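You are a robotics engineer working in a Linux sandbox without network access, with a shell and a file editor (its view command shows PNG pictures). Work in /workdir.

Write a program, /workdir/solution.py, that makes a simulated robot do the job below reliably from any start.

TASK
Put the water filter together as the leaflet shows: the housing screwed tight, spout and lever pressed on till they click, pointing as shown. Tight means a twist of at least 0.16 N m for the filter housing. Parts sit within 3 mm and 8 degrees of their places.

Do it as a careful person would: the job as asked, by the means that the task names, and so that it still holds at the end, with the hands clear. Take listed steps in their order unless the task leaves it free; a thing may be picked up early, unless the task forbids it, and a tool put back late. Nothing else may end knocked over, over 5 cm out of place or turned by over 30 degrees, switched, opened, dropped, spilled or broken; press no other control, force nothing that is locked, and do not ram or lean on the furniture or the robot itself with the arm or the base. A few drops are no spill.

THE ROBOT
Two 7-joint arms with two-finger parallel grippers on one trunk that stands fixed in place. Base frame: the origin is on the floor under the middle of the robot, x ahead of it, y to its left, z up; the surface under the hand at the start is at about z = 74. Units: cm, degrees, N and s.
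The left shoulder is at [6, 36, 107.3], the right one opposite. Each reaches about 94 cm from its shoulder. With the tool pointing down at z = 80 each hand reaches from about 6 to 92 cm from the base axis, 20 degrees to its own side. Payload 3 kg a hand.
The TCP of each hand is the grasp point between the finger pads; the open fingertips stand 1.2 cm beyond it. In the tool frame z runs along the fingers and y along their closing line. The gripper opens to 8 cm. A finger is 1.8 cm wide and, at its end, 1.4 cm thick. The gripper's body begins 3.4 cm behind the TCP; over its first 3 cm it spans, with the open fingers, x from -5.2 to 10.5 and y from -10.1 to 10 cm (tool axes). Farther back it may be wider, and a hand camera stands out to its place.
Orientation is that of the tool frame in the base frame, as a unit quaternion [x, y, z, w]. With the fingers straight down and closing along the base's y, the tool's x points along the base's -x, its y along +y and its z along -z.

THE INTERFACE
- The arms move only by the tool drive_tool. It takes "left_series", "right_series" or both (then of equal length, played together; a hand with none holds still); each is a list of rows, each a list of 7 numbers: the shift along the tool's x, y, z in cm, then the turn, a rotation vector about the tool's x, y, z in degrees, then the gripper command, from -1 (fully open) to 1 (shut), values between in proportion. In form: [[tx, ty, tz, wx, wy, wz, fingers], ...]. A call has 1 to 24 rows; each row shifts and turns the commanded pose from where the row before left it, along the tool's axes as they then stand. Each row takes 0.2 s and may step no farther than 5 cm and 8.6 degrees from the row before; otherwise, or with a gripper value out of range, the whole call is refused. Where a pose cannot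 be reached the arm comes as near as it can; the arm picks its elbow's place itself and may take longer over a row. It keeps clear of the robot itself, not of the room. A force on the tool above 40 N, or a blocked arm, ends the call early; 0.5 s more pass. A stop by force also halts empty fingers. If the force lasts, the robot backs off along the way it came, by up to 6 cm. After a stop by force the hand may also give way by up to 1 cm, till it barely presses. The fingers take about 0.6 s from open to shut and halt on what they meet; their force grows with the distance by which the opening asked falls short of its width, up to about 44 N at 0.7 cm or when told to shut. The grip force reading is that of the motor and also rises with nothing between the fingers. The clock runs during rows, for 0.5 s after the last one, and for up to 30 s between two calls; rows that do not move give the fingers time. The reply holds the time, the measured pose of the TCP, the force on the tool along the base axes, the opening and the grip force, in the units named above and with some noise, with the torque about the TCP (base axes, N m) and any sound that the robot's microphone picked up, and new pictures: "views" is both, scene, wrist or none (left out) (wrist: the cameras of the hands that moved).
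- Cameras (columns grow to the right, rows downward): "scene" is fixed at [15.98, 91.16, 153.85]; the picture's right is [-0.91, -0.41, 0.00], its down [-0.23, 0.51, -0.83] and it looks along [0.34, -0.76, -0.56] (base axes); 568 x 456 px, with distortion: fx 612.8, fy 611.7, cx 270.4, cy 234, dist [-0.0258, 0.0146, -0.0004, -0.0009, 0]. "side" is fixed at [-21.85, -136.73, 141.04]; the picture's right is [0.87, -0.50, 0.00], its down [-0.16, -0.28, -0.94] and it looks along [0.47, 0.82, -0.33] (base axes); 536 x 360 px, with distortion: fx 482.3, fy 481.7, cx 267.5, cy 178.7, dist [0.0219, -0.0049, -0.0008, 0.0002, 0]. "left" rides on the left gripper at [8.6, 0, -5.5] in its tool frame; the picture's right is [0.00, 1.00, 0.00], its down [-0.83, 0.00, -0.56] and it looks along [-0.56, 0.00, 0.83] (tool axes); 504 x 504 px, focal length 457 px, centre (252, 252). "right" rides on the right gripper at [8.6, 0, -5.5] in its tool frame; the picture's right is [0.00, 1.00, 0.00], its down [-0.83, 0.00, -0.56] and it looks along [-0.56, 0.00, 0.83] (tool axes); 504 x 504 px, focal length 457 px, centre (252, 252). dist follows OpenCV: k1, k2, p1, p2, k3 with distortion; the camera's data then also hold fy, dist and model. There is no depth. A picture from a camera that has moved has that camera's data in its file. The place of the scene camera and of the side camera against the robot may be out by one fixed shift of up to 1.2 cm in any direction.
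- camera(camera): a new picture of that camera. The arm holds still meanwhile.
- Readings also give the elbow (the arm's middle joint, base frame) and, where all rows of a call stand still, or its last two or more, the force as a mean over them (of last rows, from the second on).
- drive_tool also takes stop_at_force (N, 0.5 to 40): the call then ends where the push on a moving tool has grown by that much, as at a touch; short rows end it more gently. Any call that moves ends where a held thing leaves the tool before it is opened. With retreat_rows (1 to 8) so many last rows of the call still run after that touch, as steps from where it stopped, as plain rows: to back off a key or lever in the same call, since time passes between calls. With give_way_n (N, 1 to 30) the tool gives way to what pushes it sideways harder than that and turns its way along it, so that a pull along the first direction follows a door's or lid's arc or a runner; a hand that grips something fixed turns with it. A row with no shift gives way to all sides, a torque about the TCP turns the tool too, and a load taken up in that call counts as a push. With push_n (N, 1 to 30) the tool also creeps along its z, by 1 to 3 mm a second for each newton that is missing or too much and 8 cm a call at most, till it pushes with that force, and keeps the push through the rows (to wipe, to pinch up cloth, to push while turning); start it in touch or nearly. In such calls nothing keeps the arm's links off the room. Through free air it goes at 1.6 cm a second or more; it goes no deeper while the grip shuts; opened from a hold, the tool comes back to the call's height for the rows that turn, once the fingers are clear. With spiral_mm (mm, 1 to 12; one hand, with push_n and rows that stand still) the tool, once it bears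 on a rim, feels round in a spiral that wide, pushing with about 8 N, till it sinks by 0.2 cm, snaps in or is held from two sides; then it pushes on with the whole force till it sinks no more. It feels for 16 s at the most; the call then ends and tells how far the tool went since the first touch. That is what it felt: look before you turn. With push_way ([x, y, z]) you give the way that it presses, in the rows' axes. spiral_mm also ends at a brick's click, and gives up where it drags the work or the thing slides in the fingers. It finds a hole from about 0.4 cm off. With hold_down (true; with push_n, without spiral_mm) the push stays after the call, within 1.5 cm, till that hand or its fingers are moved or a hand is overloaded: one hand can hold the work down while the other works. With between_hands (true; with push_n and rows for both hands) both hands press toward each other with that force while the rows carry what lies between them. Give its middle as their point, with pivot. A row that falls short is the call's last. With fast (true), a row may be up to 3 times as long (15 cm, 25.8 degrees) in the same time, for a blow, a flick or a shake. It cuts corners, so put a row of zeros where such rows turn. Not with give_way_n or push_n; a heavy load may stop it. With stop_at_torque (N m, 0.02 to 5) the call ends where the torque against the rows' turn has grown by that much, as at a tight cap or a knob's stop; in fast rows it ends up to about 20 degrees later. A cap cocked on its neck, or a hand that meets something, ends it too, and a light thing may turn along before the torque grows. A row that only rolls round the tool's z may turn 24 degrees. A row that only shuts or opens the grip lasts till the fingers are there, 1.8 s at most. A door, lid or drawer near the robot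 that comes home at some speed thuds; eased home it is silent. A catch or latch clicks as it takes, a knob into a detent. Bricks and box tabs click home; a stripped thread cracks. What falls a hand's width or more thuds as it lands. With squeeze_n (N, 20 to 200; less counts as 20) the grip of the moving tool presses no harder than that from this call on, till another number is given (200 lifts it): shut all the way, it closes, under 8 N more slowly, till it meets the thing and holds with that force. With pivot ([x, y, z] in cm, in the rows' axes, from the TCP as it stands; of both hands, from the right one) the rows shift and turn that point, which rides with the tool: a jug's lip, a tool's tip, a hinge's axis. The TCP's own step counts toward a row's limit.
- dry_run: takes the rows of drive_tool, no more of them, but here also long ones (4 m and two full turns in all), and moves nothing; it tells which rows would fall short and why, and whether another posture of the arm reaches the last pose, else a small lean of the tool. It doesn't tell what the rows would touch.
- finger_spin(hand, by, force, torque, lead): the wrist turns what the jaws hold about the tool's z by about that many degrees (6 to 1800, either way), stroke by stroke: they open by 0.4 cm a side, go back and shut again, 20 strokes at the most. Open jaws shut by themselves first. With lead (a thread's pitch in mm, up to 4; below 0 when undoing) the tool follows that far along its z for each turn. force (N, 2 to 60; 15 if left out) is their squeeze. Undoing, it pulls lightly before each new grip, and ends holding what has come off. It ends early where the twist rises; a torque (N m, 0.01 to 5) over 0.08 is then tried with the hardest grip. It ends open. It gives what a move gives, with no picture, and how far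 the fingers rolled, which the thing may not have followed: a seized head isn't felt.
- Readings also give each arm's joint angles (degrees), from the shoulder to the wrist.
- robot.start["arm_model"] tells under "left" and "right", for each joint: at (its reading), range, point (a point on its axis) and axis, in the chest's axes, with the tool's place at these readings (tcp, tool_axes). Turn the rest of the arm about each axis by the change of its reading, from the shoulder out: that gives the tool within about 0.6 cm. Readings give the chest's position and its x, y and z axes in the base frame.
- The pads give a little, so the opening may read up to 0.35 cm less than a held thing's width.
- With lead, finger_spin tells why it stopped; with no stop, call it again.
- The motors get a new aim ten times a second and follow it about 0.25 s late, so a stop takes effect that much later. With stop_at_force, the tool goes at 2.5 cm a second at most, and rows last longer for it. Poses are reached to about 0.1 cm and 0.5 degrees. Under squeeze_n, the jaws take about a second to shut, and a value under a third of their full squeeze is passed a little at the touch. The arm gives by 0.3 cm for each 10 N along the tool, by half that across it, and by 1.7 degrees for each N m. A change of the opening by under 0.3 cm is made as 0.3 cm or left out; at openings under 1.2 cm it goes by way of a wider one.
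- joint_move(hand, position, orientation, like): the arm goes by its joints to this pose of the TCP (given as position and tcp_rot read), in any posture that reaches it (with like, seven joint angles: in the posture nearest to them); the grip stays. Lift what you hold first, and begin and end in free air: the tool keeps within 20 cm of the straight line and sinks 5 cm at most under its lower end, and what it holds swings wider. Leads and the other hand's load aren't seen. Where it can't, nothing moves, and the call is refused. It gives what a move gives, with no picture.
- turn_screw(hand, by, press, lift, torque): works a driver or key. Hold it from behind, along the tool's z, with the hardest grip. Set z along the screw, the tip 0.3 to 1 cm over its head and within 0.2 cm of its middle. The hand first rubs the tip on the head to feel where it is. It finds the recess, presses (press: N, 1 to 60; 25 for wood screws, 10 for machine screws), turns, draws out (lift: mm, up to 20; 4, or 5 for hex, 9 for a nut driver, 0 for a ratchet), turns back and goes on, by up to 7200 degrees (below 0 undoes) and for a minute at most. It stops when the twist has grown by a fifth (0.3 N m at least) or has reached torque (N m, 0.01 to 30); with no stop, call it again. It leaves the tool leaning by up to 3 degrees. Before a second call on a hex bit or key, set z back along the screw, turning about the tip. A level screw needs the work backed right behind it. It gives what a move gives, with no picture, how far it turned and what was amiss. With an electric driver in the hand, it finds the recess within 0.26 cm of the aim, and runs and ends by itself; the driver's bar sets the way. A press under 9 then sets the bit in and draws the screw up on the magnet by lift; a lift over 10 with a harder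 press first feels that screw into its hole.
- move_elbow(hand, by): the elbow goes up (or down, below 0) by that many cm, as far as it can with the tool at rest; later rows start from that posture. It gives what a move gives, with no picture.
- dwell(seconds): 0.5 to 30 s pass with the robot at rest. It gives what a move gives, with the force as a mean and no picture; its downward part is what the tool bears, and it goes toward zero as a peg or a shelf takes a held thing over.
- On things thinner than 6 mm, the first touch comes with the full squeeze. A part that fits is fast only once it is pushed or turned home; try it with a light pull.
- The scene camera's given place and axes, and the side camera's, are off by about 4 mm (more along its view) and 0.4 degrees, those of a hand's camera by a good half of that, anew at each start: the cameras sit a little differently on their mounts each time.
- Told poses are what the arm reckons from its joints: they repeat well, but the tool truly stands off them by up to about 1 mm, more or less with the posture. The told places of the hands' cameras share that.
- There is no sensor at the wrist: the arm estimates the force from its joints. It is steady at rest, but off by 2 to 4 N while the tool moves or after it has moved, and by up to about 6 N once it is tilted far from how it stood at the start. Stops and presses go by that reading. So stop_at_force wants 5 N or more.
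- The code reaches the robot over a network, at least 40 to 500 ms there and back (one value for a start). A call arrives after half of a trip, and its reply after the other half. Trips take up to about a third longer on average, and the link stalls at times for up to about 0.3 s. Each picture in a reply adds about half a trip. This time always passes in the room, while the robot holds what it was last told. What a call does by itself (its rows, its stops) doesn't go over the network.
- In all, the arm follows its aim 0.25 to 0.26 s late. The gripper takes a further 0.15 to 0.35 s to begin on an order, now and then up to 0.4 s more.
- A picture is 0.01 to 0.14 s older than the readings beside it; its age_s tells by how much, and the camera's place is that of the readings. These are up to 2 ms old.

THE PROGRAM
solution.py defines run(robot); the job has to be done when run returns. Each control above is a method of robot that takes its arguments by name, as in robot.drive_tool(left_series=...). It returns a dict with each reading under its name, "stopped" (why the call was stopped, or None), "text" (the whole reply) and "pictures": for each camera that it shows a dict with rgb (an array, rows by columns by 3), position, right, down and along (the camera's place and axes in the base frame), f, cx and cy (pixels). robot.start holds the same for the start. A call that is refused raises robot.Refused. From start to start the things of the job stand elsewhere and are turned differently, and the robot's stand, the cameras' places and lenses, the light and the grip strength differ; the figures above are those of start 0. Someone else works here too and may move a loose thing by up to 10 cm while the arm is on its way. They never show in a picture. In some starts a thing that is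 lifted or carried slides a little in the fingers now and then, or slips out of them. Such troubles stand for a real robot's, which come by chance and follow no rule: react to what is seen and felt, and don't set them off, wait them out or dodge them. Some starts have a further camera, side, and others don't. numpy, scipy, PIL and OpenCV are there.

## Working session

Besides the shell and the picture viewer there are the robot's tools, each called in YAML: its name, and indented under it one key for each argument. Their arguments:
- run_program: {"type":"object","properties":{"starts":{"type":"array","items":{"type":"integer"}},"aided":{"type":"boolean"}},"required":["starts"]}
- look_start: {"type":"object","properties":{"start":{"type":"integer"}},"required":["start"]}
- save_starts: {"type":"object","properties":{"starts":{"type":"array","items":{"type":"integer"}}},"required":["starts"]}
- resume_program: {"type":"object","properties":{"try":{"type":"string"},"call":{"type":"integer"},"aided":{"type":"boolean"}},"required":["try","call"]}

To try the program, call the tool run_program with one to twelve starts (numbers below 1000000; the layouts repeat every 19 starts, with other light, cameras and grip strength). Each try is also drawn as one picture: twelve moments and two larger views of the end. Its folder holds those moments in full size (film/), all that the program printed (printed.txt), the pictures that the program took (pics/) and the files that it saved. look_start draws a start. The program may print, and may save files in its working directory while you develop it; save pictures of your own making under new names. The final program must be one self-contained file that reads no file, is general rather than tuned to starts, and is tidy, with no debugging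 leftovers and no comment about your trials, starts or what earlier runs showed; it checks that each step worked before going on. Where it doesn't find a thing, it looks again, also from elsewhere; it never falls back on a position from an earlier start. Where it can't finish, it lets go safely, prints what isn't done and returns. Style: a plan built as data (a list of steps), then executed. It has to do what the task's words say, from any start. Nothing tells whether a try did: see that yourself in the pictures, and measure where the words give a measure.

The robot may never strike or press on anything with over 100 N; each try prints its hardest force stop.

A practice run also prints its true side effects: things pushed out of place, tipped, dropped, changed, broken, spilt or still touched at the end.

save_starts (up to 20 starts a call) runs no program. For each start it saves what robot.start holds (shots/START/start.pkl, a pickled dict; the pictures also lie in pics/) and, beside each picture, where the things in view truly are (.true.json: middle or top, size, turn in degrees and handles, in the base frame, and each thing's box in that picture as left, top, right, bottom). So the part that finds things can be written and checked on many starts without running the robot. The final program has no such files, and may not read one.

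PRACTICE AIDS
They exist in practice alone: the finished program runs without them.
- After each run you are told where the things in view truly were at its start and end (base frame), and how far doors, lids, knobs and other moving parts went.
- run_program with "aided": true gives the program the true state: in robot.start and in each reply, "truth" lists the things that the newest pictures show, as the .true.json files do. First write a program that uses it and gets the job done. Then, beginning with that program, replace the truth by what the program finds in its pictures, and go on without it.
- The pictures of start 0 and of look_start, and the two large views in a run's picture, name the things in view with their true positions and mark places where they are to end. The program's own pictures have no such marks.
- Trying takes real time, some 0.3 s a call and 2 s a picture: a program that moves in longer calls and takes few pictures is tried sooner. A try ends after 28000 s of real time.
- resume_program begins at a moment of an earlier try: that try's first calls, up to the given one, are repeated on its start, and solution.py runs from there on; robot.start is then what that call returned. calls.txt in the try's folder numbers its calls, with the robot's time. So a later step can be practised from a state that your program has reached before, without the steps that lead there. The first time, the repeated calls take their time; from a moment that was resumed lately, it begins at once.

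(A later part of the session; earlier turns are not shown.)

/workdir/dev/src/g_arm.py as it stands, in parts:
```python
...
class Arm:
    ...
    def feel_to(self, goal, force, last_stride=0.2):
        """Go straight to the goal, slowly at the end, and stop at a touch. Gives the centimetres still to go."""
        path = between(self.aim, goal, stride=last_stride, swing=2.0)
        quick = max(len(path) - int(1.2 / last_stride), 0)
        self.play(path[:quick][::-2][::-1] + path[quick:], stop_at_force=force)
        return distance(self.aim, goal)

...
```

```bash
cd /workdir; for s in 61 62 63; do echo == $s; grep -v '  note\|  load\|^ *File\|^    \|^  *[0-9]* *[0-9.]* took' runs/023_start$s/notes.txt | sed 's/drive_tool//; s/stopped in row//; s/stop_at_//; s/(right hand)//; s/(left hand)//; s/the torque grew by.*| heard/TQ |/; s/the force on the tool changed.*| heard/FO |/' | awk '/SCREW/{p=1} p||/TROUBLE|MOVED|SLID/' | cut -c1-250; done
```

```text
== 61
 34   56.6   SLID seal [ 0.04 -0.   -0.28] tilt 3 z 80.2 w 2.38
 44   64.7 TROUBLE in seat the seal does not go down to its seat
== 62
 64   92.6 TROUBLE in seat the cartridge does not go down to its seat
== 63
 32   52.0   MOVED rubber seal [-0.1  0.  -1.7] to [68.9, -0.2, 77.2] tilt 0 dyaw 0.0 hand 2
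134  211.9 SCREW
135  217.3    *  {'push_n': 16, 'torque': 0.3} | None | heard None z 89.85 F [-8.2, -0.5, 14.9] T [-0.04, -0.14, 0.18] w 3.8 j7 36.7 base [67.4, -2.9] -134.0 housing [-3.3 -0.   9.7] y-136 t0
136  220.2    *  {'push_n': 16, 'torque': 0.3} | None | heard None z 89.79 F [-3.8, 0.1, 14.4] T [-0.04, 0.05, 0.01] w 3.8 j7 99.8 base [67.4, -2.9] -134.0 housing [-3.3 -0.   9.7] y156 t0
141  233.5   SLID housing [ 0.26 -0.08 -0.25] tilt 0 z 83.5 w 3.8
141  233.5    *  {'push_n': 16, 'torque': 0.3} | None | heard None z 89.57 F [-2.1, 3.1, 14.9] T [-0.07, -0.22, 0.12] w 3.8 j7 13.2 base [67.4, -2.9] -134.0 housing [-3.3 -0.   9.5] y-44 t0
142  236.9    *  {'push_n': 16, 'torque': 0.3} | None | heard None z 89.48 F [-4.5, -1.1, 17.3] T [-0.11, 0.18, 0.07] w 3.8 j7 97.7 base [67.4, -2.9] -134.0 housing [-3.3 -0.   9.4] y-135 t0
147  250.3   SLID housing [ 0.19 -0.12 -0.39] tilt 0 z 83.3 w 3.8
147  250.3    *  {'push_n': 16, 'torque': 0.3} | None | heard None z 89.41 F [-5.5, -0.5, 16.9] T [0.11, -0.08, -0.06] w 3.8 j7 13.4 base [67.4, -2.9] -134.0 housing [-3.3 -0.   9.3] y25 t0
148  257.5    *  {'push_n': 16, 'torque': 0.3} |  21 : TQ | None z 89.38 F [-2.3, -0.5, 1.9] T [0.18, -0.13, 0.02] w 3.8 j7 69.7 base [67.4, -2.9] -134.0 housing [-3.3 -0.   9.2] y-35 t0
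153  269.5   SLID housing [0.32 0.18 0.5 ] tilt 0 z 83.2 w 3.8
153  269.5    *  {'push_n': 16, 'torque': 0.3} | None | heard None z 90.08 F [-6.4, -1.1, 15.1] T [0.24, -0.2, 0.05] w 3.8 j7 -155.9 base [67.6, -2.7] -135.0 housing [-3.2 -0.   9.2] y-54 t0
154  274.5    *  {'push_n': 16, 'torque': 0.3} |  20 : TQ | None z 90.04 F [-2.5, 1.6, 1.0] T [0.0, -0.12, -0.14] w 3.8 j7 -98.0 base [67.6, -2.7] -135.0 housing [-3.2 -0.   9.1] y-116 t0
155  276.8    *  {'push_n': 16, 'torque': 0.3} |  7 : TQ | None z 90.01 F [-1.7, 1.6, 2.1] T [-0.01, -0.22, -0.17] w 3.8 j7 -94.5 base [67.5, -2.7] -135.0 housing [-3.3 -0.   9.1] y-120 t0
158  279.7 CHECK_SEAT
158  279.7 TAKE spout left tilt 0 worth 4.5
168  297.5   MOVED spout stand [0.  0.  2.2] to [56.8, -22.6, 77.5] tilt 0 dyaw 0.0 hand 9
169  297.5 took True w 0.9
169  297.5 SEAT
170  300.7   SLID spout [-0.7   0.19 -0.88] tilt 19 z 88.1 w 0.9
170  300.7   MOVED spout stand [ 6.8 14.8  3.5] to [63.6, -7.8, 81.0] tilt 22 dyaw -40.0 hand 9
173  303.4    *  {'force': 6} |  3 : FO | None z 89.94 F [0.4, -0.6, 1.0] T [-0.44, 0.27, 0.09] w 0.9 j7 -93.9 base [67.5, -2.7] -135.0 spout [ 8.8  2.  13.9] y2 t19
173  303.4 TROUBLE in seat the spout met something above its seat
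173  303.4 Traceback (most recent call last):
<run_path>.Trouble: the spout met something above its seat
```

```bash
cd /workdir; for s in 61 62; do echo == $s; grep -v '^ *File\|^    ' runs/023_start$s/notes.txt | tail -26 | sed 's/drive_tool//; s/stopped in row//; s/stop_at_//; s/(right hand)//; s/(left hand)//; s/the torque grew by.*| heard/TQ |/; s/the force on the tool changed.*| heard/FO |/' | cut -c1-220; done
```

```text
== 61
 18   35.4   note seal [54.89  8.92 74.59] h-15.0 l0.0 ERR [-0.01 -0.08 -0.01] true yaw 79.0 tilt 0 sup 0.68 score 1.47
 23   42.0   load seal [54.95  8.86 76.74] h-15.2 l0.4 ERR [ 0.05 -0.04 -0.06] true yaw 79.0 tilt 0 sup 1.51 w 2.41 inhand [-0.06  0.    1.34]
 23   42.0 took True w 2.41
 23   42.0 SEAT
 25   45.3   note base [66.08  0.18 76.89] h82.8 l0.0 ERR [-0.02 -0.02 -0.01] true yaw 83.0 tilt 0 sup 0.43 score 0.43
 25   45.3   load seal [66.65 -3.24 83.91] h-21.7 l0.6 ERR [ 0.05 -0.04 -0.09] true yaw 73.0 tilt 0 sup 1.46 w 2.41 inhand [-0.06  0.01  1.35]
 28   49.1   note base [66.15  0.18 76.89] h82.6 l0.0 ERR [ 0.05 -0.02 -0.01] true yaw 83.0 tilt 0 sup 0.39 score 0.11
 28   49.1   load seal [66.58 -3.22 80.84] h-21.8 l0.3 ERR [ 0.08 -0.02 -0.06] true yaw 73.0 tilt 0 sup 1.49 w 2.41 inhand [-0.06  0.01  1.36]
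 30   52.3    *  {'force': 6} |  5 : FO | None z 80.82 F [-0.2, 0.5, 2.2] T [0.03, 0.15, -0.02] w 2.38 j7 52.2 base [66.1, 0.2] 83.0 seal [-3.3 -0.   6.2] y-9 t1
 32   53.2   note base [66.15  0.2  76.89] h82.7 l0.0 ERR [ 0.05 -0.   -0.01] true yaw 83.0 tilt 0 sup 0.40 score 0.63
 32   53.2   load seal [66.66 -3.23 80.84] h-21.8 l0.3 ERR [ 0.06 -0.03 -0.16] true yaw 74.0 tilt 1 sup 1.43 w 2.38 inhand [-0.1   0.01  1.35]
 34   56.6   SLID seal [ 0.04 -0.   -0.28] tilt 3 z 80.2 w 2.38
 34   56.6    *  {'force': 6} |  7 : FO | None z 80.67 F [-0.1, 1.0, 2.4] T [0.03, 0.09, 0.11] w 2.38 j7 52.7 base [66.1, 0.2] 83.0 seal [-3.2  0.1  6.2] y-8 t3
 36   57.5   note base [66.15  0.23 76.89] h82.0 l0.0 ERR [ 0.05  0.03 -0.01] true yaw 83.0 tilt 0 sup 0.37 score 0.57
 36   57.5   load seal [66.52 -3.22 81.04] h-22.2 l2.7 ERR [ 0.02 -0.02 -0.16] true yaw 75.0 tilt 3 sup 1.48 w 2.38 inhand [-0.08  0.01  1.21]
 38   58.9   note base [66.16  0.18 76.89] h82.5 l0.0 ERR [ 0.06 -0.02 -0.01] true yaw 83.0 tilt 0 sup 0.39 score 0.59
 38   58.9   load seal [66.57 -3.14 80.9 ] h-22.4 l0.1 ERR [ 0.07 -0.04 -0.1 ] true yaw 75.0 tilt 1 sup 1.49 w 2.38 inhand [-0.07  0.    1.21]
 40   62.4    *  {'force': 6} |  7 : FO | None z 80.5 F [-1.5, 1.4, 1.5] T [-0.18, -0.08, -0.03] w 2.38 j7 50.4 base [66.1, 0.2] 83.0 seal [-3.3 -0.   6.2] y-4 t2
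 42   63.3   note base [66.16  0.17 76.89] h82.6 l0.0 ERR [ 0.06 -0.03 -0.01] true yaw 83.0 tilt 0 sup 0.39 score 0.48
 42   63.3   load seal [66.48 -3.18 81.1 ] h-23.0 l2.4 ERR [-0.02 -0.08 -0.1 ] true yaw 79.0 tilt 2 sup 1.60 w 2.38 inhand [0.03 0.   0.99]
 44   64.7   note base [66.16  0.18 76.89] h82.6 l0.0 ERR [ 0.06 -0.02 -0.01] true yaw 83.0 tilt 0 sup 0.40 score 0.57
 44   64.7   load seal [66.61 -3.23 80.92] h-23.0 l0.2 ERR [ 0.01 -0.03 -0.08] true yaw 79.0 tilt 1 sup 1.56 w 2.38 inhand [0.03 0.   0.99]
 44   64.7 TROUBLE in seat the seal does not go down to its seat
 44   64.7 Traceback (most recent call last):
<run_path>.Trouble: the seal does not go down to its seat

== 62
 35   59.6   note base [55.6  -5.03 76.89] h-76.3 l0.0 ERR [-0.   -0.03 -0.01] true yaw -76.0 tilt 0 sup 0.61 score 0.53
 35   59.6   note seal [53.9  -2.03 77.19] h-76.2 l0.1 ERR [-0.   -0.03 -0.01] true yaw -32.0 tilt 0 sup 0.57 score 1.08
 35   59.6 TAKE cartridge left tilt 0 worth 6.0
 40   66.4   note cartridge [66.8  28.87 77.62] h-180.0 l0.1 ERR [0.   0.07 0.02] true yaw 51.0 tilt 0 sup 0.68 score 1.60
 45   73.4   load cartridge [66.71 28.89 79.63] h179.6 l0.9 ERR [-0.09 -0.01 -0.17] true yaw 51.0 tilt 0 sup 1.79 w 3.31 inhand [-0.18 -0.01  4.68]
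 45   73.4 took True w 3.31
 45   73.4 SEAT
 47   77.0   note base [55.63 -4.99 76.89] h-76.2 l0.0 ERR [ 0.03  0.01 -0.01] true yaw -76.0 tilt 0 sup 0.58 score 1.12
 47   77.0   load cartridge [54.1  -2.12 85.61] h178.9 l0.1 ERR [-0.    0.08 -0.19] true yaw 51.0 tilt 1 sup 1.80 w 3.31 inhand [-0.18 -0.01  4.68]
 50   79.9   note base [55.62 -5.03 76.89] h-76.2 l0.0 ERR [ 0.02 -0.03 -0.01] true yaw -76.0 tilt 0 sup 0.56 score 1.29
 50   79.9   load cartridge [54.   -2.02 83.91] h179.0 l0.3 ERR [ 0.   -0.02 -0.19] true yaw 51.0 tilt 1 sup 1.81 w 3.31 inhand [-0.18 -0.01  4.68]
 52   82.8    *  {'force': 6} |  5 : FO | None z 84.02 F [-0.7, 0.0, 0.0] T [0.15, 0.11, 0.17] w 3.31 j7 -134.5 base [55.6, -5.0] -76.0 cartridge [-3.2  0.   9.2] y127 t1
 54   83.6   note base [55.65 -5.01 76.89] h-76.2 l0.0 ERR [ 0.05 -0.01 -0.01] true yaw -76.0 tilt 0 sup 0.56 score 1.31
 54   83.6   load cartridge [54.01 -2.   83.97] h179.0 l0.2 ERR [ 0.01 -0.   -0.13] true yaw 51.0 tilt 1 sup 1.80 w 3.31 inhand [-0.19 -0.01  4.69]
 56   86.6    *  {'force': 6} |  5 : FO | None z 84.09 F [-0.5, 0.2, -0.4] T [0.04, -0.08, 0.2] w 3.31 j7 -134.4 base [55.6, -5.0] -76.0 cartridge [-3.2  0.   9.2] y127 t1
 58   87.4   note base [55.61 -5.02 76.89] h-76.3 l0.0 ERR [ 0.01 -0.02 -0.01] true yaw -76.0 tilt 0 sup 0.57 score 1.27
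 58   87.4   load cartridge [54.05 -1.98 83.99] h179.0 l0.2 ERR [-0.05  0.02 -0.11] true yaw 51.0 tilt 1 sup 1.81 w 3.31 inhand [-0.19 -0.01  4.69]
 60   88.7   note base [55.62 -5.02 76.89] h-76.2 l0.0 ERR [ 0.02 -0.02 -0.01] true yaw -76.0 tilt 0 sup 0.56 score 0.99
 60   88.7   load cartridge [54.   -2.07 83.96] h179.1 l0.3 ERR [-0.    0.03 -0.14] true yaw 51.0 tilt 1 sup 1.80 w 3.31 inhand [-0.2  -0.01  4.69]
 62   91.8    *  {'force': 6} |  6 : FO | None z 84.07 F [0.6, -0.1, -1.6] T [0.04, 0.0, -0.01] w 3.31 j7 -133.8 base [55.6, -5.0] -76.0 cartridge [-3.2 -0.   9.2] y127 t1
 64   92.6   note base [55.63 -5.01 76.89] h-76.3 l0.0 ERR [ 0.03 -0.01 -0.01] true yaw -76.0 tilt 0 sup 0.57 score 1.26
 64   92.6   load cartridge [54.01 -1.99 83.93] h179.1 l0.4 ERR [ 0.01  0.01 -0.17] true yaw 51.0 tilt 1 sup 1.80 w 3.31 inhand [-0.2  -0.01  4.69]
 64   92.6 TROUBLE in seat the cartridge does not go down to its seat
 64   92.6 Traceback (most recent call last):
<run_path>.Trouble: the cartridge does not go down to its seat
```

```bash
cd /workdir && cat > solution.py <<'E'
import numpy as np
def run(robot):
    s=robot.start; h='left' if s['left_gripper_force']>s['right_gripper_force'] else 'right'
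    w=s[h+'_width']; g=1.0 if w>2.6 else 1-2.25/4
    print(list(s.keys())[:40])
    def say(o):
        T={t['name']:t for t in o['truth']}
        print(o['time_s'],o[h+'_position'],o[h+'_contact_force'],o[h+'_width'],o['stopped'],[l for l in o['text'].split('\n') if 'touch' in l or 'spiral' in l or 'felt' in l],[(T[n]['centre'],T[n]['tilt']) for n in('water filter base','rubber seal','carbon cartridge') if n in T])
    say(s)
    say(robot.drive_tool(**{h+'_series':[[0,0,0,0,0,0,g]]*3},push_n=8,spiral_mm=3))
    say(robot.drive_tool(**{h+'_series':[[0,0,0,0,0,0,g]]*3}))
E
```

```text
(no output)
```

resume_program:
  try: "023_start61"
  call: 30
  aided: true

```text
start 61: the program ran to its end; ended at 61 s after 2 calls; force stops 0; side effects: wf base is still touched; wf seal is still touched; picture: runs/024_start61/film.png
truly, at the start (base frame, cm): water filter base middle [66.1, 0.2, 76.9], turned 83.0 degrees; rubber seal middle [54.9, 9.0, 74.6], turned 79.0 degrees; carbon cartridge middle [49.5, 15.0, 77.6], turned 80.0 degrees; pleated sleeve middle [79.4, 17.3, 78.2], turned -88.0 degrees; cartridge stopper middle [44.3, -18.5, 75.3], turned -99.0 degrees; filter housing middle [72.2, -20.0, 77.6], turned -78.0 degrees; filter spout middle [57.7, -22.8, 81.1], turned -76.0 degrees; filter lever middle [54.8, 18.6, 74.9], turned -14.0 degrees; spout stand middle [56.5, -18.3, 75.3], turned -76.0 degrees; divider middle [51.5, -47.9, 77.0], turned -180.0 degrees; sesame brittle packet middle [58.5, 36.8, 75.3], turned -2.0 degrees; divider middle [51.5, -52.1, 77.0], turned -180.0 degrees; divider rack middle [51.5, -50.0, 75.1], turned -90.0 degrees; upper tier middle [67.5, -45.0, 75.6], turned -180.0 degrees
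truly, at the end (base frame, cm): water filter base middle [66.1, 0.0, 76.9], turned 83.0 degrees; rubber seal middle [66.6, -3.4, 78.6], turned 83.0 degrees; carbon cartridge middle [49.5, 15.0, 77.6], turned 80.0 degrees; pleated sleeve middle [79.4, 17.3, 78.2], turned -88.0 degrees; cartridge stopper middle [44.3, -18.5, 75.3], turned -99.0 degrees; filter housing middle [72.2, -20.0, 77.6], turned -78.0 degrees; filter spout middle [57.7, -22.8, 81.1], turned -76.0 degrees; filter lever middle [54.8, 18.6, 74.9], turned -14.0 degrees; spout stand middle [56.5, -18.3, 75.3], turned -76.0 degrees; leaflet middle [90.2, -15.0, 87.3], turned -90.0 degrees; teal mailer right front ear middle [45.6, 53.4, 74.1], turned to -0.0 degrees (shut 90.0, open 0.0); teal mailer front wall middle [45.5, 64.0, 74.1], turned to 0.0 degrees (shut 90.0, open 0.0); teal mailer right outer wall middle [53.5, 52.8, 74.1], turned to -0.0 degrees (shut 90.0, open 0.0); teal mailer right wall top middle [53.5, 49.8, 74.1], turned to 0.0 degrees (shut 90.0, open 0.0); teal mailer right inner wall middle [53.5, 46.9, 74.1], turned to 0.0 degrees (shut 90.0, open 0.0); teal mailer middle [53.5, 64.0, 74.1], turned -90.0 degrees
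truly, parts that move: teal mailer right front ear turns from 90 (shut) to 0 (open) degrees: -0 at the start, -0 to -0 on the way, -0 at the end; teal mailer front wall turns from 90 (shut) to 0 (open) degrees: 0 at the start, 0 to 0 on the way, 0 at the end; teal mailer right outer wall turns from 90 (shut) to 0 (open) degrees: -0 at the start, -0 to -0 on the way, -0 at the end; teal mailer right wall top turns from 90 (shut) to 0 (open) degrees: 0 at the start, 0 to 0 on the way, 0 at the end; teal mailer right inner wall turns from 90 (shut) to 0 (open) degrees: 0 at the start, 0 to 0 on the way, 0 at the end; teal mailer right back ear turns from 90 (shut) to 0 (open) degrees: 0 at the start, 0 to 0 on the way, 0 at the end
['stopped', 'text', 'time_s', 'left_position', 'left_tcp_rot', 'left_contact_force', 'left_wrist_torque', 'left_width', 'left_gripper_force', 'left_joint angles', 'left_elbow', 'right_position', 'right_tcp_rot', 'right_contact_force', 'right_wrist_torque', 'right_width', 'right_gripper_force', 'right_joint angles', 'right_elbow', "right joints allow a turn about the tool's z of", 'chest position', 'chest axes', 'stopped in row 5 (right hand)', 'truth', 'pictures', 'arm_model']
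52.3 [66.54, -3.16, 80.82] [-0.2, 0.5, 2.2] 2.38 stopped in row 5 (right hand): the force on the tool changed by as much as was asked; the commanded pose now lies on the row's line, as far along as the tool got [] [([66.1, 0.2, 76.9], 0), ([66.6, -3.2, 80.2], 1), ([49.5, 15.0, 77.6], 0)]
59.3 [66.46, -3.34, 79.08] [-0.6, -0.8, 2.9] 2.49 stopped in row 3 (right hand): it sank and bears again, or is held from two sides; the commanded pose is now the measured one ['the right tool went since the first touch: [-0.08, -0.17, 0.06]'] [([66.1, 0.0, 76.9], 0), ([66.6, -3.4, 78.6], 1), ([49.5, 15.0, 77.6], 0)]
60.6 [66.45, -3.33, 79.08] [-0.8, -1.3, 2.8] 2.49 None [] [([66.1, 0.0, 76.9], 0), ([66.6, -3.4, 78.6], 1), ([49.5, 15.0, 77.6], 0)]
```

resume_program:
  try: "023_start62"
  call: 52
  aided: true

```text
start 62: the program ran to its end; ended at 91 s after 2 calls; force stops 0; side effects: wf carbon is still touched; picture: runs/025_start62/film.png
truly, at the start (base frame, cm): water filter base middle [55.6, -5.0, 76.9], turned -76.0 degrees; rubber seal middle [61.2, 21.6, 74.6], turned -30.0 degrees; carbon cartridge middle [66.8, 28.8, 77.6], turned 51.0 degrees; pleated sleeve middle [33.7, 27.1, 78.2], turned 13.0 degrees; cartridge stopper middle [55.3, -20.6, 75.3], turned -56.0 degrees; filter housing middle [37.8, 7.3, 77.6], turned -90.0 degrees; filter spout middle [38.6, -23.5, 81.1], turned -81.0 degrees; filter lever middle [53.0, 13.5, 74.9], turned -172.0 degrees; upper tier middle [57.5, -40.0, 75.6], turned -180.0 degrees; divider middle [41.5, -42.9, 77.0], turned -180.0 degrees; divider middle [41.5, -47.1, 77.0], turned -180.0 degrees; divider rack middle [41.5, -45.0, 75.1], turned -90.0 degrees; inner lid middle [57.5, -49.5,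 74.9], turned -180.0 degrees; spout stand middle [37.8, -18.8, 75.3], turned -81.0 degrees; leaflet middle [76.8, -9.3, 87.3], turned -95.0 degrees; sesame brittle packet middle [48.5, 41.8, 75.3], turned -2.0 degrees
truly, at the end (base frame, cm): water filter base middle [55.5, -4.9, 76.9], turned -75.0 degrees; rubber seal middle [53.8, -2.0, 77.2], turned -31.0 degrees; carbon cartridge middle [53.8, -2.0, 81.5], turned 50.0 degrees; pleated sleeve middle [33.7, 27.1, 78.2], turned 13.0 degrees; cartridge stopper middle [55.3, -20.6, 75.3], turned -56.0 degrees; filter housing middle [37.8, 7.3, 77.6], turned -90.0 degrees; filter spout middle [38.6, -23.5, 81.1], turned -81.0 degrees; filter lever middle [53.0, 13.5, 74.9], turned -172.0 degrees; leaflet middle [76.8, -9.3, 87.3], turned -95.0 degrees; spout stand middle [37.8, -18.8, 75.3], turned -81.0 degrees; divider middle [41.5, -47.1, 77.0], turned -180.0 degrees; divider middle [41.5, -42.9, 77.0], turned -180.0 degrees; divider rack middle [41.5, -45.0, 75.1], turned -90.0 degrees; omelette cup middle [42.5, -69.5, 76.1], turned -99.0 degrees; rice tier middle [54.5, -65.0, 76.1], turned -90.0 degrees; inner lid middle [57.5, -49.5, 74.9], turned -180.0 degrees
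truly, parts that move: teal mailer right inner wall turns from 90 (shut) to 0 (open) degrees: 0 at the start, 0 to 0 on the way, 0 at the end; teal mailer right front ear turns from 90 (shut) to 0 (open) degrees: -0 at the start, -0 to -0 on the way, -0 at the end; teal mailer right outer wall turns from 90 (shut) to 0 (open) degrees: -0 at the start, -0 to -0 on the way, -0 at the end; teal mailer right back ear turns from 90 (shut) to 0 (open) degrees: 0 at the start, 0 to 0 on the way, 0 at the end; teal mailer front wall turns from 90 (shut) to 0 (open) degrees: 0 at the start, 0 to 0 on the way, 0 at the end; teal mailer back wall turns from 90 (shut) to 0 (open) degrees: -0 at the start, -0 to -0 on the way, -0 at the end; teal mailer right lid wing turns from 90 (shut) to 0 (open) degrees: 0 at the start, 0 to 0 on the way, 0 at the end
['stopped', 'text', 'time_s', 'left_position', 'left_tcp_rot', 'left_contact_force', 'left_wrist_torque', 'left_width', 'left_gripper_force', 'left_joint angles', 'left_elbow', 'right_position', 'right_tcp_rot', 'right_contact_force', 'right_wrist_torque', 'right_width', 'right_gripper_force', 'right_joint angles', 'right_elbow', "left joints allow a turn about the tool's z of", 'chest position', 'chest axes', 'stopped in row 5 (left hand)', 'truth', 'pictures', 'arm_model']
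82.8 [53.98, -2.04, 84.02] [-0.7, 0.0, 0.0] 3.31 stopped in row 5 (left hand): the force on the tool changed by as much as was asked; the commanded pose now lies on the row's line, as far along as the tool got [] [([55.6, -5.0, 76.9], 0), ([53.9, -2.0, 77.2], 0), ([54.0, -2.1, 83.2], 1)]
90.1 [53.79, -2.0, 82.32] [-2.3, 0.8, 1.3] 3.31 stopped in row 3 (left hand): it sank and bears again, or is held from two sides; the commanded pose is now the measured one ['the left tool went since the first touch: [-0.21, 0.07, 0.0]'] [([55.5, -4.9, 76.9], 0), ([53.8, -2.0, 77.2], 0), ([53.8, -2.0, 81.5], 1)]
91.3 [53.79, -2.0, 82.32] [-2.8, 0.6, 0.3] 3.31 None [] [([55.5, -4.9, 76.9], 0), ([53.8, -2.0, 77.2], 0), ([53.8, -2.0, 81.5], 1)]
```

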